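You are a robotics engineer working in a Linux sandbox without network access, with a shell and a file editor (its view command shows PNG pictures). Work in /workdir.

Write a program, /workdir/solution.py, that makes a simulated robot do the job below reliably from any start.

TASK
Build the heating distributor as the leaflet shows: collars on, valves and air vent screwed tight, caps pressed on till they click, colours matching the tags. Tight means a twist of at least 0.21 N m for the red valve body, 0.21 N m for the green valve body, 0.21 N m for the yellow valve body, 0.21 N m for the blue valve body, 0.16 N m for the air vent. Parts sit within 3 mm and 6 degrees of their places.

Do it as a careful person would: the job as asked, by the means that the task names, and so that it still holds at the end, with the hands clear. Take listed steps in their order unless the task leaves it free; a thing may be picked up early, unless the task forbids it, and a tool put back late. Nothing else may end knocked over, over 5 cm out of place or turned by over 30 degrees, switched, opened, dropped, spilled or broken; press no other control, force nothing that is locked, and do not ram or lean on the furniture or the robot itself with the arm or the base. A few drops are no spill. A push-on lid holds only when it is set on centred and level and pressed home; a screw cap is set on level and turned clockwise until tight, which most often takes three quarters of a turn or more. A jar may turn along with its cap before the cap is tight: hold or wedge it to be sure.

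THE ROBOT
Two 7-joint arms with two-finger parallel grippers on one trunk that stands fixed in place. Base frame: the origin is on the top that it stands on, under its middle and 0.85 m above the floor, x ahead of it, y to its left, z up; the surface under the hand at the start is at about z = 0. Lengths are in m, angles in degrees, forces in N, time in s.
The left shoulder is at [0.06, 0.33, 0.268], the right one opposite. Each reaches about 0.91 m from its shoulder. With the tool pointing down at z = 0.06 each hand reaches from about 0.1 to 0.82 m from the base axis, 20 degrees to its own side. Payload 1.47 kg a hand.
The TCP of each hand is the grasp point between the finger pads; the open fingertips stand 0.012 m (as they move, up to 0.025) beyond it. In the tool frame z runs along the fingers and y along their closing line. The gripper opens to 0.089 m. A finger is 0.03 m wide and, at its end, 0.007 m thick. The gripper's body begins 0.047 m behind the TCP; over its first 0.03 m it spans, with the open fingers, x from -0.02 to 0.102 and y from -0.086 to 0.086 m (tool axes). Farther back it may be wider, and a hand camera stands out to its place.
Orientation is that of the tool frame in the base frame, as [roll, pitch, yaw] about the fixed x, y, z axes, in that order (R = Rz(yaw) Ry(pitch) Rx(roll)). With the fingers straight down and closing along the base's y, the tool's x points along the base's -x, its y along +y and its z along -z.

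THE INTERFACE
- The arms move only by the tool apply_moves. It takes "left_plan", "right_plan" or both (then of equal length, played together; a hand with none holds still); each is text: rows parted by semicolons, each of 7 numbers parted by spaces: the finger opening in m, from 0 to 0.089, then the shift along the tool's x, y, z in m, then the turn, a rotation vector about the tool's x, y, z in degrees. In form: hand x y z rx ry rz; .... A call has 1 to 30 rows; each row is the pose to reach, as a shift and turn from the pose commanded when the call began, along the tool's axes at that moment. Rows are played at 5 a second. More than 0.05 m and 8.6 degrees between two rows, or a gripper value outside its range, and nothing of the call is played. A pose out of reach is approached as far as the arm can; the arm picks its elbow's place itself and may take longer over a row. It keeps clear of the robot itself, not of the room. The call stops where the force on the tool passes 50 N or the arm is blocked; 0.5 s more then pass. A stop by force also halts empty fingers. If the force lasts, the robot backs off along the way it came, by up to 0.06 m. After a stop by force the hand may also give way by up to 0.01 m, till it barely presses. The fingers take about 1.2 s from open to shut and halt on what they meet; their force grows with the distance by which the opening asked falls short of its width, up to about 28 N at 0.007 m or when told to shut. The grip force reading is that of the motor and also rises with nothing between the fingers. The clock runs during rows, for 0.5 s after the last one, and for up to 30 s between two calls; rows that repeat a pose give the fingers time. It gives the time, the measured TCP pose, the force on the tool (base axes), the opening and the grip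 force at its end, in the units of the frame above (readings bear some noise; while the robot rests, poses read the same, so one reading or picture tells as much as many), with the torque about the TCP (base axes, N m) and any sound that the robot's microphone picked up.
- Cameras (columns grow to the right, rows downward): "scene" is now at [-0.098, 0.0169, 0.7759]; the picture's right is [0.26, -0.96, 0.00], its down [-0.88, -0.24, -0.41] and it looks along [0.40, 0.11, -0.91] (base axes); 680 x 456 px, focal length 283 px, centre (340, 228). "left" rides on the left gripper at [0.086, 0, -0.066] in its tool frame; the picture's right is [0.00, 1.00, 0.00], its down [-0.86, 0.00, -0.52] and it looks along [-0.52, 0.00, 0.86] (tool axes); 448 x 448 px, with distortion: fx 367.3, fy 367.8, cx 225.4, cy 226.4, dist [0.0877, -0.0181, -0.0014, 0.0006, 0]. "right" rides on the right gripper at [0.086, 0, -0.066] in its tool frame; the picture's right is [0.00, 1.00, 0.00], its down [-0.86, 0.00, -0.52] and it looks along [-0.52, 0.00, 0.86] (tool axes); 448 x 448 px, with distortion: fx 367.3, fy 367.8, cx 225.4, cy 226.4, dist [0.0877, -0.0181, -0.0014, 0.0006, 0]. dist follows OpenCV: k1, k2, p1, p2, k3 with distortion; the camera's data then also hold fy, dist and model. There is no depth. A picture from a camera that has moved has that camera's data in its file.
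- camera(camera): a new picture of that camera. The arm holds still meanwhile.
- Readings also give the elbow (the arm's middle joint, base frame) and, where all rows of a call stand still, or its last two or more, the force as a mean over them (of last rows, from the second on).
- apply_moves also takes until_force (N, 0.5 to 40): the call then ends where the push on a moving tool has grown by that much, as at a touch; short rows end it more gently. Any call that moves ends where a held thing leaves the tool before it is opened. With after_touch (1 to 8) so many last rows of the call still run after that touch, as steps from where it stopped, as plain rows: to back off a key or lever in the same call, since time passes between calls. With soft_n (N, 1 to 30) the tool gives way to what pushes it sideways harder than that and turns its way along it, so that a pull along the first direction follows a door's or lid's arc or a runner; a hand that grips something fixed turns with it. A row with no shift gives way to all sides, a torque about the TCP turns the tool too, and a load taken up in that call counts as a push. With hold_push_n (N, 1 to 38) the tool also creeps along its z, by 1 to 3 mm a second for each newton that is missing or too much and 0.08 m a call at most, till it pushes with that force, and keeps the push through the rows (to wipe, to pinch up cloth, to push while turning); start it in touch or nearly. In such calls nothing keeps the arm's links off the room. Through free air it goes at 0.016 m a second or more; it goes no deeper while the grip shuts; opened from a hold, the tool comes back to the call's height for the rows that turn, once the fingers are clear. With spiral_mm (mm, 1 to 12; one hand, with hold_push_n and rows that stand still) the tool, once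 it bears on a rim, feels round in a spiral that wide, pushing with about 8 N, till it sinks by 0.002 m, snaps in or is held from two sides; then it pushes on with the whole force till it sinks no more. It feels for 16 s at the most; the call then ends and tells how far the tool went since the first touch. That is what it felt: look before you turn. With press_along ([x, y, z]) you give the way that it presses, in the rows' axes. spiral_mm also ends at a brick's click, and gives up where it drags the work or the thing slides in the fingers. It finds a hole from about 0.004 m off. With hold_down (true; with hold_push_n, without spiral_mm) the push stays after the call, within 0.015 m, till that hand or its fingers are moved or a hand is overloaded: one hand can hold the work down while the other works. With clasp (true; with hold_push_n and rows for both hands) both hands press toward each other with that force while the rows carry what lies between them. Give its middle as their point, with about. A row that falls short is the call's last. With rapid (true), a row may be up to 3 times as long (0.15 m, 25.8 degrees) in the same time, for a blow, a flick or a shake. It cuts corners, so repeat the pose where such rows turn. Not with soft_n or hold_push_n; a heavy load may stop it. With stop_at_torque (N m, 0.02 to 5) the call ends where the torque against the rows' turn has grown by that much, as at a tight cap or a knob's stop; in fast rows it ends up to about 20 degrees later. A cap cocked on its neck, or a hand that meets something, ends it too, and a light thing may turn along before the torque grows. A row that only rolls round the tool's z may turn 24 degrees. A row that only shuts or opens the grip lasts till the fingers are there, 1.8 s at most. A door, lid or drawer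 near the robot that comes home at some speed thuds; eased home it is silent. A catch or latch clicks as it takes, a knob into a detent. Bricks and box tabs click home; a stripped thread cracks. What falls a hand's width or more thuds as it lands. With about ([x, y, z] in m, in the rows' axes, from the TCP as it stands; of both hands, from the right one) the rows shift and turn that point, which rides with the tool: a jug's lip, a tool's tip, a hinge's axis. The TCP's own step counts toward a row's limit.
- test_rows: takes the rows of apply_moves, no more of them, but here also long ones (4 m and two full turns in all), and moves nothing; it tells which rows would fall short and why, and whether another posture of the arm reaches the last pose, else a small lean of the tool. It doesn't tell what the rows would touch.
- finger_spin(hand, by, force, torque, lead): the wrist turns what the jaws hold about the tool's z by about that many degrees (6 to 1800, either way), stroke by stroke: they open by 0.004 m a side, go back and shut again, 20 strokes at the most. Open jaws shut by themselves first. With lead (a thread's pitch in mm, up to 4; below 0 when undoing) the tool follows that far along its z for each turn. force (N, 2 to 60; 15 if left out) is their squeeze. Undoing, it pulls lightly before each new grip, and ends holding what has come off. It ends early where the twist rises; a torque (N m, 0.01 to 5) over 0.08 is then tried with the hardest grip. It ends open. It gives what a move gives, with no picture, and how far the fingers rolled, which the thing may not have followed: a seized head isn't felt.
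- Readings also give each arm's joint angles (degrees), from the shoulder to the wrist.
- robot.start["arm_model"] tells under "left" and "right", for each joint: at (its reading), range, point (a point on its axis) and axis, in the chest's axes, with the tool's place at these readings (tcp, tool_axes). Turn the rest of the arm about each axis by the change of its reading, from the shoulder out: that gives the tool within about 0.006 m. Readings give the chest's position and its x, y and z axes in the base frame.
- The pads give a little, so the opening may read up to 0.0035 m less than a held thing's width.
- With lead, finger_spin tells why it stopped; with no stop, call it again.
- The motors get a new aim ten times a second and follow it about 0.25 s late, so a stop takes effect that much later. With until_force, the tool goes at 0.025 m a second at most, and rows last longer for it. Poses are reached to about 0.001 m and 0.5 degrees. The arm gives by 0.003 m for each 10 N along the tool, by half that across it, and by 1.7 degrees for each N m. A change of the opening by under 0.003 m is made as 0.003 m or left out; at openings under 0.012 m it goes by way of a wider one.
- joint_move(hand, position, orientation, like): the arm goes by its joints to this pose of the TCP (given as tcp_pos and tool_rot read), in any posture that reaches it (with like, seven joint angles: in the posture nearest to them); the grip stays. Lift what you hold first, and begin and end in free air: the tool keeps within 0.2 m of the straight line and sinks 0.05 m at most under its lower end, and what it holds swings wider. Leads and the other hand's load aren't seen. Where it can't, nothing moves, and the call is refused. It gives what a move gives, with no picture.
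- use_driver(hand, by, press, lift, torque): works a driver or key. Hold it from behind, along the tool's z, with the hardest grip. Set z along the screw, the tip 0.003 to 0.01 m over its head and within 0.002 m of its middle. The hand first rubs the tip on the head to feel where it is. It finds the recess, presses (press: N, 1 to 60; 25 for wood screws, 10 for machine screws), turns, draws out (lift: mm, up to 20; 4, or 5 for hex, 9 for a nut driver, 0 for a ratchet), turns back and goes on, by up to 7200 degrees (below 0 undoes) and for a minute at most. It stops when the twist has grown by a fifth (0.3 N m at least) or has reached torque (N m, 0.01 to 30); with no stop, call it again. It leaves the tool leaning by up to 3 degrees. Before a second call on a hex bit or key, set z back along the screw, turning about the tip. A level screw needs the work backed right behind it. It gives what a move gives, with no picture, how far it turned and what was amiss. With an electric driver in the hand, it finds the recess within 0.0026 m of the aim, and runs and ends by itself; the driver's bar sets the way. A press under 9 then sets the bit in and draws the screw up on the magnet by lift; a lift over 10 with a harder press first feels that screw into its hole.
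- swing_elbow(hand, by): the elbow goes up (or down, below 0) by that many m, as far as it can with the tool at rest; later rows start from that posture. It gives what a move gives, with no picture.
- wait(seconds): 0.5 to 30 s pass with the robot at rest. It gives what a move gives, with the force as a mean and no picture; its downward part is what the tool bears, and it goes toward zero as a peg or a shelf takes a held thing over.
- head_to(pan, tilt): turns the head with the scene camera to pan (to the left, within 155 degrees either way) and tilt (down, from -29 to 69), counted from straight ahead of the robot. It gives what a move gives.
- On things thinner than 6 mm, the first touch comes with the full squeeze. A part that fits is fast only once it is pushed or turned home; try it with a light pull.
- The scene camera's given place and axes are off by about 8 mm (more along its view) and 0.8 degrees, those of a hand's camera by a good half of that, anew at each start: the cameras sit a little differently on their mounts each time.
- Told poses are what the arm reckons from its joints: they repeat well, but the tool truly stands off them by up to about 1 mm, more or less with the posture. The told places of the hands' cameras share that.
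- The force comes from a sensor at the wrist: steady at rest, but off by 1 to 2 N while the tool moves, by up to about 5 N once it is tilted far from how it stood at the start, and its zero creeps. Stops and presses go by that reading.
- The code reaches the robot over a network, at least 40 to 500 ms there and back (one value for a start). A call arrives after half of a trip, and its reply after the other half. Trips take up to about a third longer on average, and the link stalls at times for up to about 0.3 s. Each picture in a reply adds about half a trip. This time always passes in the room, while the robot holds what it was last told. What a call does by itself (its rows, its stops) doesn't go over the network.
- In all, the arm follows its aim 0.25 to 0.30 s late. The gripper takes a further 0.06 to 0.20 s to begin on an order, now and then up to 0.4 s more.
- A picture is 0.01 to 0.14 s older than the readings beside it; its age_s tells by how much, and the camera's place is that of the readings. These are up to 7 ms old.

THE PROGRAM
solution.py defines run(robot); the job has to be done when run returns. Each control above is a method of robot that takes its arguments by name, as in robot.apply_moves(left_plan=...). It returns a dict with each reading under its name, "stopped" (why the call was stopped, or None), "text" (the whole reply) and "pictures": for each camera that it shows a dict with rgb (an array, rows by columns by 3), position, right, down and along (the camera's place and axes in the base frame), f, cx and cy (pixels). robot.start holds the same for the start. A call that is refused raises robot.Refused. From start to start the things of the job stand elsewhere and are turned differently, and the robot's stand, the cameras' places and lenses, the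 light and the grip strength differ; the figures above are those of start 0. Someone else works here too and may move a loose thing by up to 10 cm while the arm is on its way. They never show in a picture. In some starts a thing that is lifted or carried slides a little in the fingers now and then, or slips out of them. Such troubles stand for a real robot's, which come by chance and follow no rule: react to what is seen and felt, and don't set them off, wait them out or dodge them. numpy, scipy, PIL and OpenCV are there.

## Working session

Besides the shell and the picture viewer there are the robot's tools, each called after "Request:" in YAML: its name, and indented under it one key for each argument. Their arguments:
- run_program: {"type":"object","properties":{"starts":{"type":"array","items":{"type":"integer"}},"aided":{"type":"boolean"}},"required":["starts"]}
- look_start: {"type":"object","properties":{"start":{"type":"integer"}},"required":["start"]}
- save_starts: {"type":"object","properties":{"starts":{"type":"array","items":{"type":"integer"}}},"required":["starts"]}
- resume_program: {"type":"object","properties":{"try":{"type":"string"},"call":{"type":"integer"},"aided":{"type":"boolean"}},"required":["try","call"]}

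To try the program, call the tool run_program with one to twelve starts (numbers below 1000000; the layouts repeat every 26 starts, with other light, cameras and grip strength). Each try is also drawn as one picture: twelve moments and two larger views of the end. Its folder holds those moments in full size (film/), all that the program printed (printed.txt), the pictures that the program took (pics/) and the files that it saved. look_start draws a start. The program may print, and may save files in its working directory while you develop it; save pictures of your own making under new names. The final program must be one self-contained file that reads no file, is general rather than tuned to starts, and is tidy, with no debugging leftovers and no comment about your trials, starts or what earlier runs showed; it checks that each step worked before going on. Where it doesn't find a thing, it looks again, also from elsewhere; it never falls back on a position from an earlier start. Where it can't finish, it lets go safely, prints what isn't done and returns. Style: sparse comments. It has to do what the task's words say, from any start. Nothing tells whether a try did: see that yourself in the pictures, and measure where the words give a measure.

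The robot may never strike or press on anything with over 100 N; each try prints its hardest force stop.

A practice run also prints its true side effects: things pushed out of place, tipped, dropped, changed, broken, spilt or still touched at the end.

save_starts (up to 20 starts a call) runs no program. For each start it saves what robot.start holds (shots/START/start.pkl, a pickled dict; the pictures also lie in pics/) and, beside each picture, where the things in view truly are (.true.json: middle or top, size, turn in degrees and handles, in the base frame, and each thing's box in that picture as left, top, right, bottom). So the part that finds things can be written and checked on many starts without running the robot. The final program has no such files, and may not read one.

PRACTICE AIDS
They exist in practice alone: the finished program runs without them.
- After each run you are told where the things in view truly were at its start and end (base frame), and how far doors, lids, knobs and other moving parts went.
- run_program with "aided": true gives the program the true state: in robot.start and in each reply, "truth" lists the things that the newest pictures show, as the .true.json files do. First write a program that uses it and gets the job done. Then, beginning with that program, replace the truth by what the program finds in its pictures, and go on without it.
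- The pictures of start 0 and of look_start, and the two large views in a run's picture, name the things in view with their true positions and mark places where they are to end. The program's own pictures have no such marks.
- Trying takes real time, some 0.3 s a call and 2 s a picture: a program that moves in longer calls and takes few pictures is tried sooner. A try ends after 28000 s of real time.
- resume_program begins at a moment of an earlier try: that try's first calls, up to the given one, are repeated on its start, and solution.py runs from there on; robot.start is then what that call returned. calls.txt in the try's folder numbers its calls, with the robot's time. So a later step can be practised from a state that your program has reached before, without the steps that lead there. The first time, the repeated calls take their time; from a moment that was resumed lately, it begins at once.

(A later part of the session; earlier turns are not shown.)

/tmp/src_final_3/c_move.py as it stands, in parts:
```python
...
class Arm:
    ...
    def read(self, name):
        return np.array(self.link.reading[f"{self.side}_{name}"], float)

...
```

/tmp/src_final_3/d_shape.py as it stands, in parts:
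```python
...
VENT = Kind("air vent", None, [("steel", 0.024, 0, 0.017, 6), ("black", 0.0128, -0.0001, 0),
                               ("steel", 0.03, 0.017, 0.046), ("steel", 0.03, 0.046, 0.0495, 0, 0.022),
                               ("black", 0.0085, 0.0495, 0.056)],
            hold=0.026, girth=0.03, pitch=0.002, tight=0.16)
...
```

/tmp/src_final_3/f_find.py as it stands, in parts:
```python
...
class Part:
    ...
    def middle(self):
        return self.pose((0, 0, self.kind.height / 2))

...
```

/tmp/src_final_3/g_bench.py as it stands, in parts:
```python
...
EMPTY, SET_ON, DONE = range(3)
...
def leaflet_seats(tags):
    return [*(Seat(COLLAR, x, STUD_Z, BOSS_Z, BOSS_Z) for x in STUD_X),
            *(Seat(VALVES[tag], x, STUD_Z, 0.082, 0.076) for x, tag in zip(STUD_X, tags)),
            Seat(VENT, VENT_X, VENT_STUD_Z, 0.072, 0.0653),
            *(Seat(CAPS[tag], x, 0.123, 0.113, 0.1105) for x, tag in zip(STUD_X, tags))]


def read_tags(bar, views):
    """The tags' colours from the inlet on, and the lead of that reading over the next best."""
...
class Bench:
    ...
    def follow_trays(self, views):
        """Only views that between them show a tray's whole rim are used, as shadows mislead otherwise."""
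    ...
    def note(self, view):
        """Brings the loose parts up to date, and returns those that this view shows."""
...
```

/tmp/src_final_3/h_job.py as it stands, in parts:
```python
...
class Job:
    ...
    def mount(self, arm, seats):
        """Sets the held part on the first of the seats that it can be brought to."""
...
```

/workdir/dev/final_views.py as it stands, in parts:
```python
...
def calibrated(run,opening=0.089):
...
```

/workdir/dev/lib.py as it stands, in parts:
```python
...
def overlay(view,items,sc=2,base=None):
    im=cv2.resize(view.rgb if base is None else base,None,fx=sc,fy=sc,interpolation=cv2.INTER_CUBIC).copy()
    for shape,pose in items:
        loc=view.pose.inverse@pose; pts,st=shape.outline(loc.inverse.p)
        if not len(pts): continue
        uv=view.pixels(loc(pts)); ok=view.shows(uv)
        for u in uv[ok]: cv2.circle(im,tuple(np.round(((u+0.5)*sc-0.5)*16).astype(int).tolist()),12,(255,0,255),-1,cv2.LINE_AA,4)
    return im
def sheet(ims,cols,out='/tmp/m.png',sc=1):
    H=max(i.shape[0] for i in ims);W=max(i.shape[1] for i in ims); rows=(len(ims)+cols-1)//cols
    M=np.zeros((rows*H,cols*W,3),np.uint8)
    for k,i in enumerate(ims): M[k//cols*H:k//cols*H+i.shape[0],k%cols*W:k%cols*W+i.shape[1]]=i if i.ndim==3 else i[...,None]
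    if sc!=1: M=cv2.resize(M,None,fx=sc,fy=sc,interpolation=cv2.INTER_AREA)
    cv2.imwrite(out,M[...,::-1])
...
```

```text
truly, at the end (base frame, m): distributor bar middle [0.236, 0.121, 0.044], turned 167.0 degrees; seal collar middle [0.272, 0.112, 0.071], turned -96.0 degrees; seal collar middle [0.215, 0.125, 0.071], turned -156.0 degrees; seal collar middle [0.159, 0.138, 0.071], turned -158.0 degrees; red valve body middle [0.329, 0.1, 0.099], turned -3.0 degrees; red valve cap middle [0.329, 0.1, 0.123], turned 154.0 degrees; green valve body middle [0.272, 0.113, 0.099], turned -138.0 degrees; green valve cap middle [0.272, 0.113, 0.123], turned -10.0 degrees; yellow valve body middle [0.216, 0.126, 0.099], turned 58.0 degrees; yellow valve cap middle [0.216, 0.126, 0.123], turned -130.0 degrees; blue valve body middle [0.159, 0.138, 0.099], turned 104.0 degrees; blue valve cap middle [0.159, 0.138, 0.123], turned 114.0 degrees; air vent middle [0.108, 0.15, 0.094], turned -27.0 degrees; leaflet middle [0.296, -0.582, 0.133], turned -90.0 degrees; rice cooker cancel button middle [0.49, 0.551, 0.075], slid to -0.0 (shut 0.0, open 0.003); rice cooker cook button middle [0.49, 0.479, 0.075], slid to -0.0 (shut 0.0, open 0.003)
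truly, parts that move: canister lever turns from 0 (shut) to 45 (open) degrees: 0 at the start, 0 to 0 on the way, 0 at the end; camping stove knob turns from 0 (shut) to 150 (open) degrees: 0 at the start, 0 to 0 on the way, 0 at the end; canister cover turns from 0 (shut) to 88 (open) degrees: -0 at the start, -0 to -0 on the way, -0 at the end; rice cooker cancel button slides from 0 (shut) to 3 (open) mm: -0 at the start, -0 to -0 on the way, -0 at the end; rice cooker cook button slides from 0 (shut) to 3 (open) mm: -0 at the start, -0 to -0 on the way, -0 at the end; lid lock handle turns from 0 (shut) to 90 (open) degrees: 0 at the start, 0 to 0 on the way, 0 at the end; kitchen scale tare button slides from 0 (shut) to 2 (open) mm: -0 at the start, -0 to -0 on the way, -0 at the end; rice cooker lid turns from 0 (shut) to 92 (open) degrees: -0 at the start, -0 to -0 on the way, -0 at the end
the blue cap was not gripped; trying again
the blue cap is not where it was; trying again
The distributor is built.

start 583450: the program ran to its end; ended at 1100 s after 570 calls; force stops 0; side effects: none; picture: runs/043_start583450/film.png
truly, at the start (base frame, m): distributor bar middle [0.235, 0.121, 0.044], turned 167.0 degrees; seal collar middle [0.214, 0.594, 0.009], turned -83.0 degrees; seal collar middle [0.222, 0.528, 0.009], turned -83.0 degrees; seal collar middle [0.23, 0.461, 0.009], turned -83.0 degrees; red valve body middle [0.34, 0.492, 0.018], turned 5.0 degrees; red valve cap middle [0.226, -0.211, 0.017], turned -36.0 degrees; green valve body middle [0.293, 0.604, 0.028], turned -83.0 degrees; green valve cap middle [0.306, -0.332, 0.017], turned -148.0 degrees; yellow valve body middle [0.287, 0.391, 0.018], turned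 -111.0 degrees; yellow valve cap middle [0.362, -0.112, 0.017], turned -177.0 degrees; blue valve body middle [0.272, 0.528, 0.018], turned 142.0 degrees; blue valve cap middle [0.355, -0.278, 0.017], turned 101.0 degrees; air vent middle [0.276, -0.15, 0.019], turned 0.0 degrees; canister lever middle [0.429, 0.037, 0.062], turned to 0.0 degrees (shut 0.0, open 45.0); canister cover middle [0.598, -0.02, 0.083], turned to -0.0 degrees (shut 0.0, open 88.0); camping stove knob middle [0.435, -0.02, 0.05], turned to 0.0 degrees (shut 0.0, open 150.0)
truly, at the end (base frame, m): distributor bar middle [0.235, 0.121, 0.044], turned 167.0 degrees; seal collar middle [0.328, 0.098, 0.071], turned 158.0 degrees; seal collar middle [0.272, 0.112, 0.071], turned -96.0 degrees; seal collar middle [0.215, 0.126, 0.071], turned -112.0 degrees; seal collar middle [0.158, 0.138, 0.071], turned -97.0 degrees; red valve body middle [0.327, 0.099, 0.099], turned 61.0 degrees; red valve cap middle [0.327, 0.099, 0.123], turned -109.0 degrees; green valve body middle [0.271, 0.112, 0.099], turned -164.0 degrees; green valve cap middle [0.271, 0.112, 0.123], turned 94.0 degrees; yellow valve body middle [0.214, 0.126, 0.099], turned -153.0 degrees; yellow valve cap middle [0.214, 0.126, 0.123], turned -175.0 degrees; blue valve body middle [0.158, 0.139, 0.099], turned 43.0 degrees; blue valve cap middle [0.158, 0.139, 0.123], turned 73.0 degrees; air vent middle [0.107, 0.151, 0.094], turned -37.0 degrees; leaflet middle [0.296, -0.582, 0.133], turned -90.0 degrees; rice cooker cancel button middle [0.49, 0.551, 0.075], slid to -0.0 (shut 0.0, open 0.003)
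truly, parts that move: canister lever turns from 0 (shut) to 45 (open) degrees: 0 at the start, 0 to 0 on the way, 0 at the end; canister cover turns from 0 (shut) to 88 (open) degrees: -0 at the start, -0 to -0 on the way, -0 at the end; camping stove knob turns from 0 (shut) to 150 (open) degrees: 0 at the start, 0 to 0 on the way, 0 at the end; rice cooker cancel button slides from 0 (shut) to 3 (open) mm: -0 at the start, -0 to -0 on the way, -0 at the end; rice cooker cook button slides from 0 (shut) to 3 (open) mm: -0 at the start, -0 to -0 on the way, -0 at the end; kitchen scale tare button slides from 0 (shut) to 2 (open) mm: -0 at the start, -0 to -0 on the way, -0 at the end; lid lock handle turns from 0 (shut) to 90 (open) degrees: 0 at the start, 0 to 0 on the way, 0 at the end; rice cooker lid turns from 0 (shut) to 92 (open) degrees: -0 at the start, -0 to -0 on the way, -0 at the end
The distributor is built.

start 270712: the program ran to its end; ended at 1270 s after 638 calls; force stops 0; side effects: none; picture: runs/043_start270712/film.png
truly, at the start (base frame, m): distributor bar middle [0.233, 0.108, 0.044], turned -160.0 degrees; seal collar middle [0.289, 0.531, 0.009], turned -1.0 degrees; seal collar middle [0.322, 0.443, 0.009], turned 179.0 degrees; seal collar middle [0.257, 0.365, 0.009], turned 5.0 degrees; red valve body middle [0.28, 0.473, 0.018], turned -5.0 degrees; red valve cap middle [0.34, -0.233, 0.017], turned 133.0 degrees; green valve body middle [0.292, 0.592, 0.018], turned 85.0 degrees; green valve cap middle [0.243, -0.149, 0.017], turned -142.0 degrees; yellow valve body middle [0.311, 0.389, 0.028], turned -91.0 degrees; yellow valve cap middle [0.351, -0.112, 0.017], turned 166.0 degrees; blue valve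 body middle [0.221, 0.457, 0.018], turned -180.0 degrees; blue valve cap middle [0.344, -0.331, 0.017], turned 173.0 degrees; air vent middle [0.305, -0.175, 0.019], turned 176.0 degrees; noodle pot middle [0.58, 0.165, 0.151], turned -90.0 degrees; canister lever middle [0.429, 0.037, 0.062], turned to 0.0 degrees (shut 0.0, open 45.0); camping stove knob middle [0.435, -0.02, 0.05], turned to 0.0 degrees (shut 0.0, open 150.0)
truly, at the end (base frame, m): distributor bar middle [0.234, 0.11, 0.044], turned -161.0 degrees; seal collar middle [0.214, 0.102, 0.071], turned -17.0 degrees; seal collar middle [0.269, 0.121, 0.071], turned 48.0 degrees; seal collar middle [0.159, 0.083, 0.071], turned -115.0 degrees; red valve body middle [0.323, 0.141, 0.099], turned 63.0 degrees; red valve cap middle [0.323, 0.141, 0.123], turned 152.0 degrees; green valve body middle [0.269, 0.122, 0.099], turned 50.0 degrees; green valve cap middle [0.269, 0.122, 0.123], turned -123.0 degrees; yellow valve body middle [0.214, 0.103, 0.099], turned -134.0 degrees; yellow valve cap middle [0.214, 0.103, 0.123], turned -160.0 degrees; blue valve body middle [0.159, 0.084, 0.099], turned 62.0 degrees; blue valve cap middle [0.159, 0.084, 0.123], turned 42.0 degrees; air vent middle [0.11, 0.066, 0.094], turned 109.0 degrees; leaflet middle [0.281, -0.586, 0.133], turned -93.0 degrees; rice cooker cancel button middle [0.49, 0.551, 0.075], slid to -0.0 (shut 0.0, open 0.003); rice cooker cook button middle [0.49, 0.479, 0.075], slid to -0.0 (shut 0.0, open 0.003)
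truly, parts that move: canister lever turns from 0 (shut) to 45 (open) degrees: 0 at the start, 0 to 0 on the way, 0 at the end; camping stove knob turns from 0 (shut) to 150 (open) degrees: 0 at the start, 0 to 0 on the way, 0 at the end; lid lock handle turns from 0 (shut) to 90 (open) degrees: 0 at the start, 0 to 0 on the way, 0 at the end; rice cooker cook button slides from 0 (shut) to 3 (open) mm: -0 at the start, -0 to -0 on the way, -0 at the end; rice cooker lid turns from 0 (shut) to 92 (open) degrees: -0 at the start, -0 to -0 on the way, -0 at the end; rice cooker cancel button slides from 0 (shut) to 3 (open) mm: -0 at the start, -0 to -0 on the way, -0 at the end; kitchen scale tare button slides from 0 (shut) to 2 (open) mm: -0 at the start, -0 to -0 on the way, -0 at the end
The distributor is built.

start 457004: the program ran to its end; ended at 1573 s after 654 calls; force stops 0; side effects: none; picture: runs/043_start457004/film.png
truly, at the start (base frame, m): distributor bar middle [0.295, -0.17, 0.044], turned -92.0 degrees; seal collar middle [0.222, 0.309, 0.009], turned 10.0 degrees; seal collar middle [0.243, 0.225, 0.009], turned -93.0 degrees; seal collar middle [0.337, 0.169, 0.009], turned 16.0 degrees; seal collar middle [0.204, 0.071, 0.009], turned 52.0 degrees; red valve body middle [0.334, 0.222, 0.018], turned 179.0 degrees; red valve cap middle [0.223, -0.371, 0.017], turned 21.0 degrees; green valve body middle [0.327, 0.288, 0.028], turned -93.0 degrees; green valve cap middle [0.334, -0.439, 0.017], turned 135.0 degrees; yellow valve body middle [0.341, 0.105, 0.018], turned 53.0 degrees; yellow valve cap middle [0.303, -0.565, 0.017], turned 143.0 degrees; blue valve body middle [0.26, 0.086, 0.018], turned 110.0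 degrees; blue valve cap middle [0.231, -0.567, 0.017], turned 178.0 degrees; air vent middle [0.315, -0.501, 0.019], turned 107.0 degrees; leaflet middle [0.265, -0.885, 0.133], turned -91.0 degrees; noodle pot middle [0.58, -0.135, 0.151], turned -90.0 degrees
truly, at the end (base frame, m): distributor bar middle [0.293, -0.17, 0.044], turned -92.0 degrees; seal collar middle [0.292, -0.191, 0.071], turned -14.0 degrees; seal collar middle [0.291, -0.249, 0.071], turned 34.0 degrees; red valve body middle [0.297, -0.075, 0.099], turned 55.0 degrees; red valve cap middle [0.297, -0.075, 0.123], turned 19.0 degrees; green valve body middle [0.295, -0.133, 0.099], turned -175.0 degrees; green valve cap middle [0.295, -0.133, 0.123], turned -152.0 degrees; yellow valve body middle [0.292, -0.191, 0.099], turned 42.0 degrees; yellow valve cap middle [0.292, -0.191, 0.123], turned 171.0 degrees; blue valve body middle [0.29, -0.249, 0.099], turned 33.0 degrees; blue valve cap middle [0.29, -0.249, 0.123], turned -125.0 degrees; air vent middle [0.288, -0.301, 0.094], turned -51.0 degrees; small blue tray middle [0.269, -0.496, 0.006], turned -89.0 degrees; kitchen scale tare button middle [0.454, -0.54, 0.019], slid to -0.0 (shut 0.0, open 0.002); leaflet middle [0.265, -0.885, 0.133], turned -91.0 degrees; noodle block middle [0.52, -0.73, 0.041], turned -80.0 degrees
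truly, parts that move: kitchen scale tare button slides from 0 (shut) to 2 (open) mm: -0 at the start, -0 to -0 on the way, -0 at the end; canister lever turns from 0 (shut) to 45 (open) degrees: 0 at the start, 0 to 0 on the way, 0 at the end; camping stove knob turns from 0 (shut) to 150 (open) degrees: 0 at the start, 0 to 0 on the way, 0 at the end; rice cooker cook button slides from 0 (shut) to 3 (open) mm: -0 at the start, -0 to -0 on the way, -0 at the end; canister cover turns from 0 (shut) to 88 (open) degrees: -0 at the start, -0 to -0 on the way, -0 at the end; rice cooker cancel button slides from 0 (shut) to 3 (open) mm: -0 at the start, -0 to -0 on the way, -0 at the end; lid lock handle turns from 0 (shut) to 90 (open) degrees: 0 at the start, 0 to 0 on the way, 0 at the end; rice cooker lid turns from 0 (shut) to 92 (open) degrees: -0 at the start, -0 to -0 on the way, -0 at the end
the green valve is not where it was; trying again
The distributor is built.

start 300070: the program ran to its end; ended at 1184 s after 615 calls; force stops 0; side effects: none; picture: runs/043_start300070/film.png
truly, at the start (base frame, m): distributor bar middle [0.237, 0.043, 0.044], turned 62.0 degrees; seal collar middle [0.264, 0.448, 0.009], turned -179.0 degrees; seal collar middle [0.235, 0.34, 0.009], turned 170.0 degrees; seal collar middle [0.247, 0.291, 0.009], turned -89.0 degrees; red valve body middle [0.325, 0.36, 0.028], turned -89.0 degrees; red valve cap middle [0.225, -0.397, 0.017], turned -149.0 degrees; green valve body middle [0.275, 0.505, 0.018], turned 40.0 degrees; green valve cap middle [0.348, -0.185, 0.017], turned 133.0 degrees; yellow valve body middle [0.319, 0.294, 0.018], turned -38.0 degrees; yellow valve cap middle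 [0.301, -0.272, 0.017], turned -28.0 degrees; blue valve body middle [0.219, 0.423, 0.018], turned 42.0 degrees; blue valve cap middle [0.237, -0.176, 0.017], turned 29.0 degrees; air vent middle [0.303, -0.328, 0.019], turned 82.0 degrees; canister lever middle [0.429, -0.063, 0.062], turned to 0.0 degrees (shut 0.0, open 45.0); noodle pot middle [0.58, 0.065, 0.151], turned -90.0 degrees; camping stove knob middle [0.435, -0.12, 0.05], turned to 0.0 degrees (shut 0.0, open 150.0)
truly, at the end (base frame, m): distributor bar middle [0.238, 0.044, 0.044], turned 62.0 degrees; seal collar middle [0.193, -0.04, 0.071], turned -163.0 degrees; seal collar middle [0.221, 0.011, 0.071], turned 17.0 degrees; red valve body middle [0.193, -0.04, 0.099], turned -151.0 degrees; red valve cap middle [0.193, -0.04, 0.123], turned 137.0 degrees; green valve body middle [0.22, 0.011, 0.099], turned 15.0 degrees; green valve cap middle [0.22, 0.011, 0.123], turned 165.0 degrees; yellow valve body middle [0.247, 0.062, 0.099], turned -89.0 degrees; yellow valve cap middle [0.247, 0.062, 0.123], turned -10.0 degrees; blue valve body middle [0.275, 0.114, 0.099], turned 93.0 degrees; blue valve cap middle [0.275, 0.114, 0.123], turned 46.0 degrees; air vent middle [0.299, 0.159, 0.094], turned -34.0 degrees; leaflet middle [0.262, -0.681, 0.133], turned -94.0 degrees; rice cooker cancel button middle [0.49, 0.451, 0.075], slid to -0.0 (shut 0.0, open 0.003); noodle block middle [0.52, -0.53, 0.041], turned -80.0 degrees; noodle bowl middle [0.52, -0.53, 0.038], turned -161.0 degrees
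truly, parts that move: canister lever turns from 0 (shut) to 45 (open) degrees: 0 at the start, 0 to 0 on the way, 0 at the end; camping stove knob turns from 0 (shut) to 150 (open) degrees: 0 at the start, 0 to 0 on the way, 0 at the end; rice cooker cancel button slides from 0 (shut) to 3 (open) mm: -0 at the start, -0 to -0 on the way, -0 at the end; kitchen scale tare button slides from 0 (shut) to 2 (open) mm: -0 at the start, -0 to -0 on the way, -0 at the end; rice cooker cook button slides from 0 (shut) to 3 (open) mm: -0 at the start, -0 to -0 on the way, -0 at the end; canister cover turns from 0 (shut) to 88 (open) degrees: -0 at the start, -0 to -0 on the way, -0 at the end; lid lock handle turns from 0 (shut) to 90 (open) degrees: 0 at the start, 0 to 0 on the way, 0 at the end
there is no room for the fingers at the collar; trying again
The distributor is built.

start 995258: the program ran to its end; ended at 1168 s after 557 calls; force stops 0; side effects: none; picture: runs/043_start995258/film.png
truly, at the start (base frame, m): distributor bar middle [0.237, 0.043, 0.044], turned 62.0 degrees; seal collar middle [0.264, 0.448, 0.009], turned -179.0 degrees; seal collar middle [0.235, 0.34, 0.009], turned 170.0 degrees; seal collar middle [0.247, 0.291, 0.009], turned -89.0 degrees; red valve body middle [0.325, 0.36, 0.028], turned -89.0 degrees; red valve cap middle [0.225, -0.397, 0.017], turned -149.0 degrees; green valve body middle [0.275, 0.505, 0.018], turned 40.0 degrees; green valve cap middle [0.348, -0.185, 0.017], turned 133.0 degrees; yellow valve body middle [0.319, 0.294, 0.018], turned -38.0 degrees; yellow valve cap middle [0.301, -0.272, 0.017], turned -28.0 degrees; blue valve body middle [0.219, 0.423, 0.018], turned 42.0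 degrees; blue valve cap middle [0.237, -0.176, 0.017], turned 29.0 degrees; air vent middle [0.303, -0.328, 0.019], turned 82.0 degrees; noodle pot middle [0.58, 0.065, 0.151], turned -90.0 degrees; rice cooker cook button middle [0.49, 0.379, 0.075], slid to -0.0 (shut 0.0, open 0.003); canister lever middle [0.429, -0.063, 0.062], turned to 0.0 degrees (shut 0.0, open 45.0)
truly, at the end (base frame, m): distributor bar middle [0.237, 0.043, 0.044], turned 61.0 degrees; seal collar middle [0.275, 0.111, 0.071], turned -80.0 degrees; seal collar middle [0.191, -0.041, 0.071], turned 17.0 degrees; seal collar middle [0.247, 0.06, 0.071], turned -115.0 degrees; seal collar middle [0.219, 0.009, 0.071], turned 17.0 degrees; red valve body middle [0.191, -0.041, 0.099], turned -165.0 degrees; red valve cap middle [0.191, -0.041, 0.123], turned 135.0 degrees; green valve body middle [0.219, 0.01, 0.099], turned 74.0 degrees; green valve cap middle [0.219, 0.01, 0.123], turned 164.0 degrees; yellow valve body middle [0.247, 0.061, 0.099], turned 14.0 degrees; yellow valve cap middle [0.247, 0.061, 0.123], turned -11.0 degrees; blue valve body middle [0.275, 0.112, 0.099], turned 25.0 degrees; blue valve cap middle [0.275, 0.112, 0.123], turned 30.0 degrees; air vent middle [0.3, 0.157, 0.094], turned -35.0 degrees; leaflet middle [0.262, -0.681, 0.133], turned -94.0 degrees; rice cooker cancel button middle [0.49, 0.451, 0.075], slid to -0.0 (shut 0.0, open 0.003)
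truly, parts that move: rice cooker cook button slides from 0 (shut) to 3 (open) mm: -0 at the start, -0 to -0 on the way, -0 at the end; canister lever turns from 0 (shut) to 45 (open) degrees: 0 at the start, 0 to 0 on the way, 0 at the end; lid lock handle turns from 0 (shut) to 90 (open) degrees: 0 at the start, 0 to 0 on the way, 0 at the end; rice cooker lid turns from 0 (shut) to 92 (open) degrees: -0 at the start, -0 to -0 on the way, -0 at the end; rice cooker cancel button slides from 0 (shut) to 3 (open) mm: -0 at the start, -0 to -0 on the way, -0 at the end; camping stove knob turns from 0 (shut) to 150 (open) degrees: 0 at the start, 0 to 0 on the way, 0 at the end; kitchen scale tare button slides from 0 (shut) to 2 (open) mm: -0 at the start, -0 to -0 on the way, -0 at the end
The distributor is built.

start 27541: the program ran to its end; ended at 896 s after 386 calls; force stops 0; side effects: none; picture: runs/043_start27541/film.png
truly, at the start (base frame, m): distributor bar middle [0.248, 0.022, 0.044], turned -32.0 degrees; seal collar middle [0.241, 0.482, 0.009], turned 7.0 degrees; seal collar middle [0.251, 0.434, 0.009], turned -91.0 degrees; seal collar middle [0.25, 0.367, 0.009], turned -91.0 degrees; seal collar middle [0.249, 0.3, 0.009], turned -91.0 degrees; red valve body middle [0.327, 0.354, 0.018], turned 135.0 degrees; red valve cap middle [0.285, -0.183, 0.017], turned -116.0 degrees; green valve body middle [0.344, 0.399, 0.018], turned -106.0 degrees; green valve cap middle [0.27, -0.259, 0.017], turned -143.0 degrees; yellow valve body middle [0.25, 0.526, 0.018], turned 86.0 degrees; yellow valve cap middle [0.205, -0.245, 0.017], turned -25.0 degrees; blue valve body middle [0.297, 0.407, 0.018], turned 90.0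 degrees; blue valve cap middle [0.29, -0.393, 0.017], turned 20.0 degrees; air vent middle [0.293, -0.341, 0.019], turned 108.0 degrees; canister lever middle [0.429, -0.063, 0.062], turned to 0.0 degrees (shut 0.0, open 45.0); camping stove knob middle [0.435, -0.12, 0.05], turned to 0.0 degrees (shut 0.0, open 150.0)
truly, at the end (base frame, m): distributor bar middle [0.248, 0.021, 0.044], turned -32.0 degrees; seal collar middle [0.266, 0.01, 0.071], turned -69.0 degrees; seal collar middle [0.316, -0.02, 0.071], turned -63.0 degrees; red valve body middle [0.167, 0.071, 0.099], turned 25.0 degrees; red valve cap middle [0.285, -0.183, 0.017], turned -116.0 degrees; green valve body middle [0.217, 0.041, 0.099], turned 40.0 degrees; green valve cap middle [0.27, -0.259, 0.017], turned -143.0 degrees; yellow valve body middle [0.25, 0.526, 0.018], turned 89.0 degrees; yellow valve cap middle [0.205, -0.245, 0.017], turned -25.0 degrees; blue valve body middle [0.316, -0.02, 0.099], turned 41.0 degrees; blue valve cap middle [0.29, -0.393, 0.017], turned 20.0 degrees; air vent middle [0.293, -0.341, 0.019], turned 108.0 degrees; leaflet middle [0.263, -0.67, 0.133], turned -91.0 degrees; rice cooker cancel button middle [0.49, 0.451, 0.075], slid to -0.0 (shut 0.0, open 0.003); noodle block middle [0.52, -0.53, 0.041], turned -80.0 degrees; noodle bowl middle [0.52, -0.53, 0.038], turned -161.0 degrees
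truly, parts that move: canister lever turns from 0 (shut) to 45 (open) degrees: 0 at the start, 0 to 0 on the way, 0 at the end; camping stove knob turns from 0 (shut) to 150 (open) degrees: 0 at the start, 0 to 0 on the way, 0 at the end; rice cooker cancel button slides from 0 (shut) to 3 (open) mm: -0 at the start, -0 to -0 on the way, -0 at the end; kitchen scale tare button slides from 0 (shut) to 2 (open) mm: -0 at the start, -0 to -0 on the way, -0 at the end; rice cooker cook button slides from 0 (shut) to 3 (open) mm: -0 at the start, -0 to -0 on the way, -0 at the end; lid lock handle turns from 0 (shut) to 90 (open) degrees: 0 at the start, 0 to 0 on the way, 0 at the end
the fingers did not get round the collar; trying again
there is no room for the fingers at the collar; trying again
the air vent is not where it was; trying again
the air vent is not where it was; trying again
the air vent is not where it was; trying again
the air vent is not where it was; trying again
the air vent is not where it was; trying again
the air vent is not where it was; trying again
the air vent is not where it was; trying again
the air vent is not where it was; trying again
the air vent is not where it was; trying again
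the air vent is not where it was; trying again
the air vent is not where it was; trying again
the air vent is not where it was; trying again
the air vent is not where it was; trying again
the air vent is not where it was; trying again
the air vent is not where it was; trying again
the air vent is not where it was; trying again
the air vent is not where it was; trying again
the air vent is not where it was; trying again
the air vent is not where it was; trying again
the air vent is not where it was; trying again
the air vent is not where it was; trying again
the air vent is not where it was; trying again
the air vent is not where it was; trying again
the air vent is not where it was; trying again
the air vent is not where it was; trying again
the air vent is not where it was; trying again
the air vent is not where it was; trying again
Not done: yellow valve, air vent, red cap, green cap, yellow cap, blue cap

start 370248: the program ran to its end; ended at 1271 s after 591 calls; force stops 0; side effects: none; picture: runs/043_start370248/film.png
truly, at the start (base frame, m): distributor bar middle [0.206, 0.032, 0.044], turned 88.0 degrees; seal collar middle [0.267, 0.475, 0.009], turned 123.0 degrees; seal collar middle [0.222, 0.413, 0.009], turned 77.0 degrees; seal collar middle [0.23, 0.346, 0.009], turned -95.0 degrees; seal collar middle [0.249, 0.29, 0.009], turned -91.0 degrees; red valve body middle [0.331, 0.355, 0.028], turned -91.0 degrees; red valve cap middle [0.241, -0.416, 0.017], turned 152.0 degrees; green valve body middle [0.334, 0.489, 0.028], turned -91.0 degrees; green valve cap middle [0.338, -0.382, 0.017], turned -110.0 degrees; yellow valve body middle [0.33, 0.269, 0.018], turned 108.0 degrees; yellow valve cap middle [0.314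, -0.308, 0.017], turned 2.0 degrees; blue valve body middle [0.298, 0.416, 0.018], turned 153.0 degrees; blue valve cap middle [0.24, -0.18, 0.017], turned 142.0 degrees; air vent middle [0.319, -0.215, 0.019], turned -154.0 degrees; canister lever middle [0.429, -0.063, 0.062], turned to 0.0 degrees (shut 0.0, open 45.0); camping stove knob middle [0.435, -0.12, 0.05], turned to 0.0 degrees (shut 0.0, open 150.0)
truly, at the end (base frame, m): distributor bar middle [0.206, 0.035, 0.044], turned 88.0 degrees; seal collar middle [0.205, -0.002, 0.071], turned 75.0 degrees; seal collar middle [0.209, 0.113, 0.071], turned 1.0 degrees; seal collar middle [0.207, 0.057, 0.071], turned 171.0 degrees; seal collar middle [0.202, -0.059, 0.071], turned -5.0 degrees; red valve body middle [0.202, -0.06, 0.099], turned -171.0 degrees; red valve cap middle [0.202, -0.06, 0.123], turned 59.0 degrees; green valve body middle [0.204, -0.002, 0.099], turned -122.0 degrees; green valve cap middle [0.204, -0.002, 0.123], turned -23.0 degrees; yellow valve body middle [0.206, 0.056, 0.099], turned 68.0 degrees; yellow valve cap middle [0.206, 0.056, 0.123], turned 14.0 degrees; blue valve body middle [0.209, 0.114, 0.099], turned 74.0 degrees; blue valve cap middle [0.209, 0.114, 0.123], turned 155.0 degrees; air vent middle [0.211, 0.166, 0.094], turned -40.0 degrees; leaflet middle [0.296, -0.682, 0.133], turned -90.0 degrees; rice cooker cancel button middle [0.49, 0.451, 0.075], slid to -0.0 (shut 0.0, open 0.003)
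truly, parts that move: canister lever turns from 0 (shut) to 45 (open) degrees: 0 at the start, 0 to 0 on the way, 0 at the end; camping stove knob turns from 0 (shut) to 150 (open) degrees: 0 at the start, 0 to 0 on the way, 0 at the end; rice cooker cancel button slides from 0 (shut) to 3 (open) mm: -0 at the start, -0 to -0 on the way, -0 at the end; rice cooker cook button slides from 0 (shut) to 3 (open) mm: -0 at the start, -0 to -0 on the way, -0 at the end; lid lock handle turns from 0 (shut) to 90 (open) degrees: 0 at the start, 0 to 0 on the way, 0 at the end; kitchen scale tare button slides from 0 (shut) to 2 (open) mm: -0 at the start, -0 to -0 on the way, -0 at the end
the green valve was not gripped; trying again
the green valve is not where it was; trying again
The distributor is built.

start 293854: the program ran to its end; ended at 1216 s after 614 calls; force stops 0; side effects: none; picture: runs/043_start293854/film.png
truly, at the start (base frame, m): distributor bar middle [0.295, -0.17, 0.044], turned -92.0 degrees; seal collar middle [0.222, 0.309, 0.009], turned 10.0 degrees; seal collar middle [0.243, 0.225, 0.009], turned -93.0 degrees; seal collar middle [0.337, 0.169, 0.009], turned 16.0 degrees; seal collar middle [0.204, 0.071, 0.009], turned 52.0 degrees; red valve body middle [0.334, 0.222, 0.018], turned 179.0 degrees; red valve cap middle [0.223, -0.371, 0.017], turned 21.0 degrees; green valve body middle [0.327, 0.288, 0.028], turned -93.0 degrees; green valve cap middle [0.334, -0.439, 0.017], turned 135.0 degrees; yellow valve body middle [0.341, 0.105, 0.018], turned 53.0 degrees; yellow valve cap middle [0.303, -0.565, 0.017], turned 143.0 degrees; blue valve body middle [0.26, 0.086, 0.018], turned 110.0 degrees; blue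 valve cap middle [0.231, -0.567, 0.017], turned 178.0 degrees; air vent middle [0.315, -0.501, 0.019], turned 107.0 degrees; noodle pot middle [0.58, -0.135, 0.151], turned -90.0 degrees; camping stove middle [0.58, -0.185, 0.054], turned -90.0 degrees
truly, at the end (base frame, m): distributor bar middle [0.295, -0.171, 0.044], turned -92.0 degrees; seal collar middle [0.294, -0.192, 0.071], turned -64.0 degrees; seal collar middle [0.296, -0.134, 0.071], turned 119.0 degrees; seal collar middle [0.292, -0.251, 0.071], turned 70.0 degrees; red valve body middle [0.298, -0.076, 0.099], turned 39.0 degrees; red valve cap middle [0.298, -0.076, 0.123], turned 19.0 degrees; green valve body middle [0.296, -0.134, 0.099], turned -91.0 degrees; green valve cap middle [0.296, -0.134, 0.123], turned -152.0 degrees; yellow valve body middle [0.294, -0.192, 0.099], turned 36.0 degrees; yellow valve cap middle [0.294, -0.192, 0.123], turned -174.0 degrees; blue valve body middle [0.292, -0.25, 0.099], turned 20.0 degrees; blue valve cap middle [0.292, -0.25, 0.123], turned -155.0 degrees; air vent middle [0.291, -0.302, 0.094], turned -81.0 degrees; small blue tray middle [0.269, -0.496, 0.006], turned -89.0 degrees; kitchen scale tare button middle [0.454, -0.54, 0.019], slid to -0.0 (shut 0.0, open 0.002); leaflet middle [0.265, -0.885, 0.133], turned -91.0 degrees
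truly, parts that move: lid lock handle turns from 0 (shut) to 90 (open) degrees: 0 at the start, 0 to 0 on the way, 0 at the end; rice cooker cook button slides from 0 (shut) to 3 (open) mm: -0 at the start, -0 to -0 on the way, -0 at the end; rice cooker cancel button slides from 0 (shut) to 3 (open) mm: -0 at the start, -0 to -0 on the way, -0 at the end; kitchen scale tare button slides from 0 (shut) to 2 (open) mm: -0 at the start, -0 to -0 on the way, -0 at the end; canister lever turns from 0 (shut) to 45 (open) degrees: 0 at the start, 0 to 0 on the way, 0 at the end; camping stove knob turns from 0 (shut) to 150 (open) degrees: 0 at the start, 0 to 0 on the way, 0 at the end; canister cover turns from 0 (shut) to 88 (open) degrees: -0 at the start, -0 to -0 on the way, -0 at the end; rice cooker lid turns from 0 (shut) to 92 (open) degrees: -0 at the start, -0 to -0 on the way, -0 at the end
The distributor is built.
```

```bash
cd /workdir && export OMP_NUM_THREADS=1 OPENBLAS_NUM_THREADS=1; cat /tmp/t4.py; ls runs/043_start27541/pics/*.png | wc -l; tail -75 runs/043_start27541/calls.txt | cut -c1-150 | head -40
```

```text
exec(open('/workdir/dev/final_views.py').read())
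run=sys.argv[1]; ns=list(map(int,sys.argv[2:]))
V,M=raw_views(run); ims=[]
for v in V:
    if v.n in ns:
        im=v.rgb.copy(); cv2.putText(im,f"{v.n} {v.tool.p.round(3)}",(5,20),0,0.5,(255,0,0),2); ims.append(im)
sheet(ims,4)
72
312 716.5 s apply_moves
313 718.1 s apply_moves
314 719.1 s apply_moves
315 722.6 s apply_moves
316 724.5 s apply_moves
317 728.2 s apply_moves
318 729.6 s apply_moves
319 730.7 s apply_moves
320 734.9 s apply_moves
321 736.8 s apply_moves
322 740.3 s apply_moves
323 741.9 s apply_moves
324 742.9 s apply_moves
325 747.6 s apply_moves
326 749.1 s apply_moves
327 752.7 s apply_moves
328 754.3 s apply_moves
329 755.4 s apply_moves
330 758.6 s apply_moves
331 760.1 s apply_moves
332 761.3 s apply_moves
333 762.4 s apply_moves
334 764.0 s apply_moves
335 765.3 s apply_moves
336 766.3 s apply_moves
337 767.4 s apply_moves
338 768.4 s apply_moves
339 769.4 s apply_moves
340 770.5 s apply_moves
341 771.5 s apply_moves
342 772.5 s apply_moves
343 773.6 s apply_moves
344 774.6 s apply_moves
345 775.6 s apply_moves
346 776.6 s apply_moves
347 777.7 s apply_moves
348 778.7 s apply_moves
349 780.5 s apply_moves
350 782.0 s apply_moves
351 782.3 s camera
```

View /workdir/runs/043_start27541/film.png

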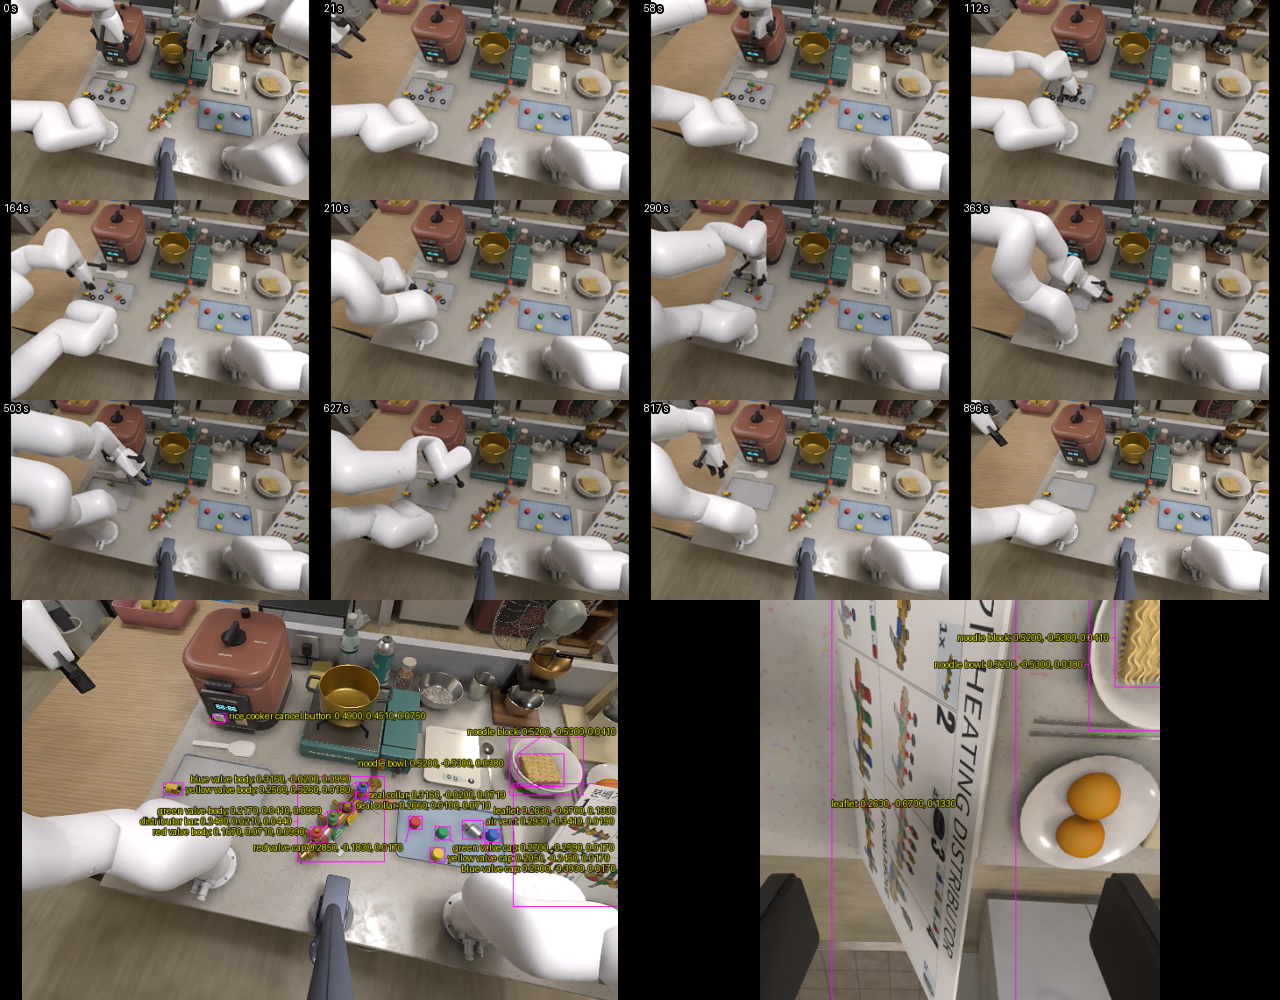

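```bash
cd /workdir && export OMP_NUM_THREADS=1 OPENBLAS_NUM_THREADS=1 && tail -36 runs/043_start27541/calls.txt | cut -c1-60 | tr '\n' ';'; python3 /tmp/t4.py 043_start27541 38 39 43 44 45 46 70 71
```

```text
351 782.3 s camera;352 785.0 s joint_move;353 788.3 s joint_move;354 791.6 s joint_move;355 792.8 s joint_move;356 793.1 s camera;357 797.6 s joint_move;358 797.9 s camera;359 802.4 s joint_move;360 802.7 s camera;361 806.4 s camera;362 810.1 s camera;363 813.6 s camera;364 817.5 s camera;365 821.3 s camera;366 824.7 s camera;367 828.2 s camera;368 831.8 s camera;369 836.4 s joint_move;370 836.7 s camera;371 840.2 s camera;372 844.0 s camera;373 847.5 s camera;374 851.1 s camera;375 854.8 s camera;376 858.5 s camera;377 861.9 s camera;378 865.5 s camera;379 869.1 s camera;380 872.8 s camera;381 876.4 s camera;382 880.0 s camera;383 883.5 s camera;384 887.1 s camera;385 890.7 s camera;386 896.0 s joint_move;
```

View /tmp/m.png

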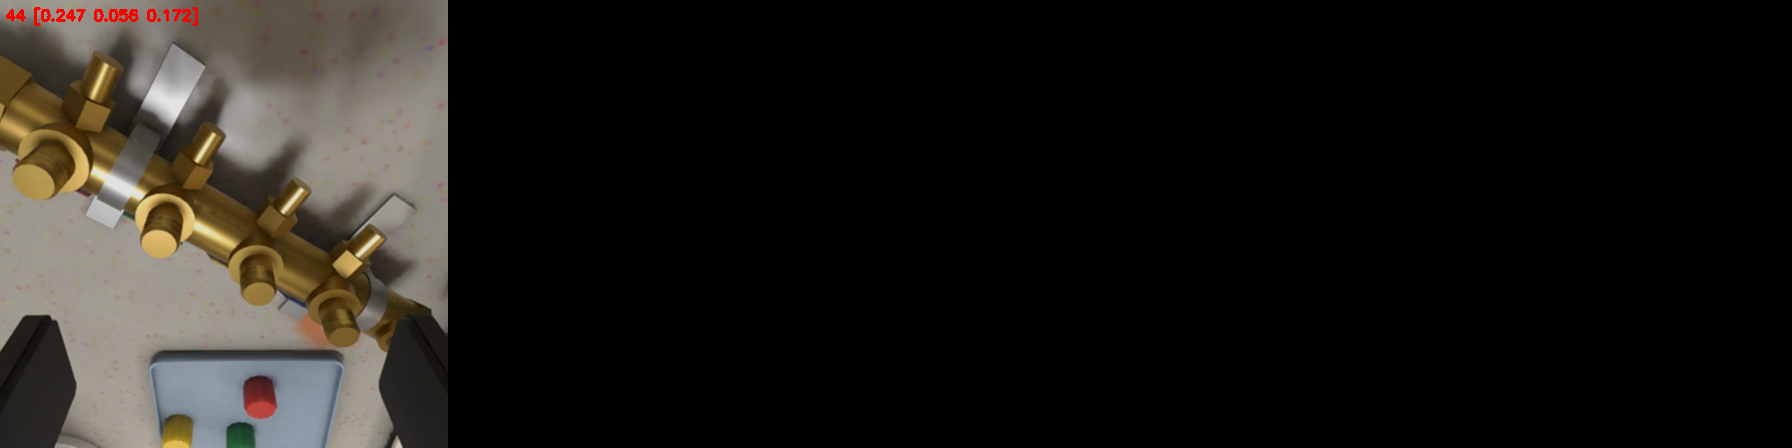

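```bash
cd /workdir && export OMP_NUM_THREADS=1 OPENBLAS_NUM_THREADS=1 && cat > /tmp/e6.py <<'E'
exec(open('/workdir/dev/final_views.py').read())
V,M,b=calibrated('043_start27541',0.045)
b.tags=read_tags(b.bar,V[:16])[0]; b.seats=leaflet_seats(b.tags)
print([v.n for v in V])
b.follow_trays([v for v in V[:16] if v.mount.measured])
ims=[]
for v in V:
    if v.tool.p[2]<0.16 or (v.n>45 and v.tool.p[1]<0.25): continue
    if v.n>362 and v.n!=370: continue
    if v.n>250:
        for s in b.seats[:4]: s.state=DONE
    seen=b.note(v)
    vs=[(p.middle.round(3).tolist(),round(float(p.merit),2)) for p in seen if p.kind is VENT]
    print(v.n,v.cam,'seen',vs,'kept',[(p.middle.round(3).tolist(),round(float(p.merit),2)) for p in b.parts if p.kind is VENT],[(p.middle.round(3).tolist(),round(float(p.merit),2)) for p in b.parts if p.kind.name=='yellow valve'])
    if v.n>350: ims.append(overlay(v,[(p.kind.shape,p.pose) for p in b.parts if p.middle[1]>0.3],1))
sheet(ims[:6],3)
E
python3 /tmp/e6.py
```

```text
[4, 6, 8, 12, 15, 17, 21, 27, 29, 33, 36, 41, 44, 48, 50, 53, 63, 73, 76, 84, 94, 102, 104, 114, 123, 125, 127, 138, 148, 150, 168, 185, 194, 238, 242, 258, 270, 307, 311, 330, 338, 399, 404, 406, 408, 409, 410, 411, 412, 414, 415, 416, 417, 419, 420, 421, 422, 423, 424, 425, 426, 428, 429, 430, 431, 432, 433, 434, 435]
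4 right seen [([0.294, -0.344, 0.019], 0.42)] kept [([0.294, -0.344, 0.019], 0.42)] []
6 right seen [([0.291, -0.341, 0.019], 0.64)] kept [([0.291, -0.341, 0.019], 0.64)] []
8 right seen [] kept [([0.291, -0.341, 0.019], 0.64)] []
12 left seen [] kept [([0.291, -0.341, 0.019], 0.64)] []
15 left seen [] kept [([0.291, -0.341, 0.019], 0.64)] []
17 left seen [] kept [([0.291, -0.341, 0.019], 0.64)] [([0.25, 0.524, 0.018], 0.49)]
21 left seen [] kept [([0.291, -0.341, 0.019], 0.64)] [([0.25, 0.524, 0.018], 0.49)]
27 right seen [] kept [([0.291, -0.341, 0.019], 0.64)] [([0.25, 0.524, 0.018], 0.49)]
29 right seen [] kept [([0.291, -0.341, 0.019], 0.64)] [([0.25, 0.524, 0.018], 0.49)]
33 right seen [] kept [([0.291, -0.341, 0.019], 0.64)] [([0.25, 0.524, 0.018], 0.49)]
36 right seen [([0.211, -0.144, 0.019], -0.03)] kept [([0.291, -0.341, 0.019], 0.64)] [([0.25, 0.524, 0.018], 0.49)]
41 left seen [] kept [([0.291, -0.341, 0.019], 0.64)] [([0.25, 0.524, 0.018], 0.49)]
44 left seen [] kept [([0.291, -0.341, 0.019], 0.64)] [([0.25, 0.524, 0.018], 0.49)]
53 left seen [] kept [([0.291, -0.341, 0.019], 0.64)] [([0.25, 0.524, 0.018], 0.49)]
76 left seen [] kept [([0.291, -0.341, 0.019], 0.64)] [([0.25, 0.524, 0.018], 0.49)]
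84 left seen [] kept [([0.291, -0.341, 0.019], 0.64)] [([0.25, 0.524, 0.018], 0.49)]
104 left seen [([0.222, 0.525, 0.019], 0.23)] kept [([0.291, -0.341, 0.019], 0.64), ([0.222, 0.525, 0.019], 0.23)] [([0.25, 0.525, 0.018], 0.9)]
125 left seen [] kept [([0.291, -0.341, 0.019], 0.64), ([0.222, 0.525, 0.019], 0.23)] [([0.25, 0.525, 0.018], 0.9)]
127 left seen [] kept [([0.291, -0.341, 0.019], 0.64), ([0.222, 0.525, 0.019], 0.23)] [([0.25, 0.525, 0.018], 0.9)]
150 left seen [] kept [([0.291, -0.341, 0.019], 0.64), ([0.222, 0.525, 0.019], 0.23)] [([0.25, 0.525, 0.018], 0.9)]
242 left seen [] kept [([0.291, -0.341, 0.019], 0.64), ([0.222, 0.525, 0.019], 0.23)] [([0.25, 0.525, 0.018], 0.9)]
311 left seen [] kept [([0.291, -0.341, 0.019], 0.64), ([0.222, 0.525, 0.019], 0.23)] [([0.25, 0.525, 0.018], 0.9)]Traceback (most recent call last):
  File "/tmp/e6.py", line 16, in <module>
    sheet(ims[:6],3)
    ~~~~~^^^^^^^^^^^
  File "<string>", line 31, in sheet
ValueError: max() iterable argument is empty
```

View /tmp/m.png

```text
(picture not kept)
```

```bash
cd /workdir && export OMP_NUM_THREADS=1 OPENBLAS_NUM_THREADS=1 && sed -i 's/    if v.n>362 and v.n!=370: continue/    if v.n>410: continue/; s/    if v.n>350: ims.append/    if v.n>400 or v.n==104: ims.append/' /tmp/e6.py && python3 /tmp/e6.py | tail -6
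```

```text
311 left seen [] kept [([0.291, -0.341, 0.019], 0.64), ([0.222, 0.525, 0.019], 0.23)] [([0.25, 0.525, 0.018], 0.9)]
404 left seen [([0.221, 0.522, 0.019], -0.02)] kept [([0.291, -0.341, 0.019], 0.64), ([0.222, 0.525, 0.019], 0.23)] [([0.25, 0.525, 0.018], 0.73)]
406 left seen [([0.221, 0.522, 0.019], -0.02)] kept [([0.291, -0.341, 0.019], 0.64), ([0.222, 0.525, 0.019], 0.23)] [([0.25, 0.525, 0.018], 0.72)]
408 left seen [([0.221, 0.522, 0.019], -0.01)] kept [([0.291, -0.341, 0.019], 0.64), ([0.222, 0.525, 0.019], 0.23)] [([0.25, 0.526, 0.018], 0.72)]
409 left seen [([0.221, 0.522, 0.019], -0.01)] kept [([0.291, -0.341, 0.019], 0.64), ([0.222, 0.525, 0.019], 0.23)] [([0.25, 0.526, 0.018], 0.72)]
410 left seen [([0.221, 0.522, 0.019], -0.02)] kept [([0.291, -0.341, 0.019], 0.64), ([0.222, 0.525, 0.019], 0.23)] [([0.25, 0.526, 0.018], 0.73)]
```

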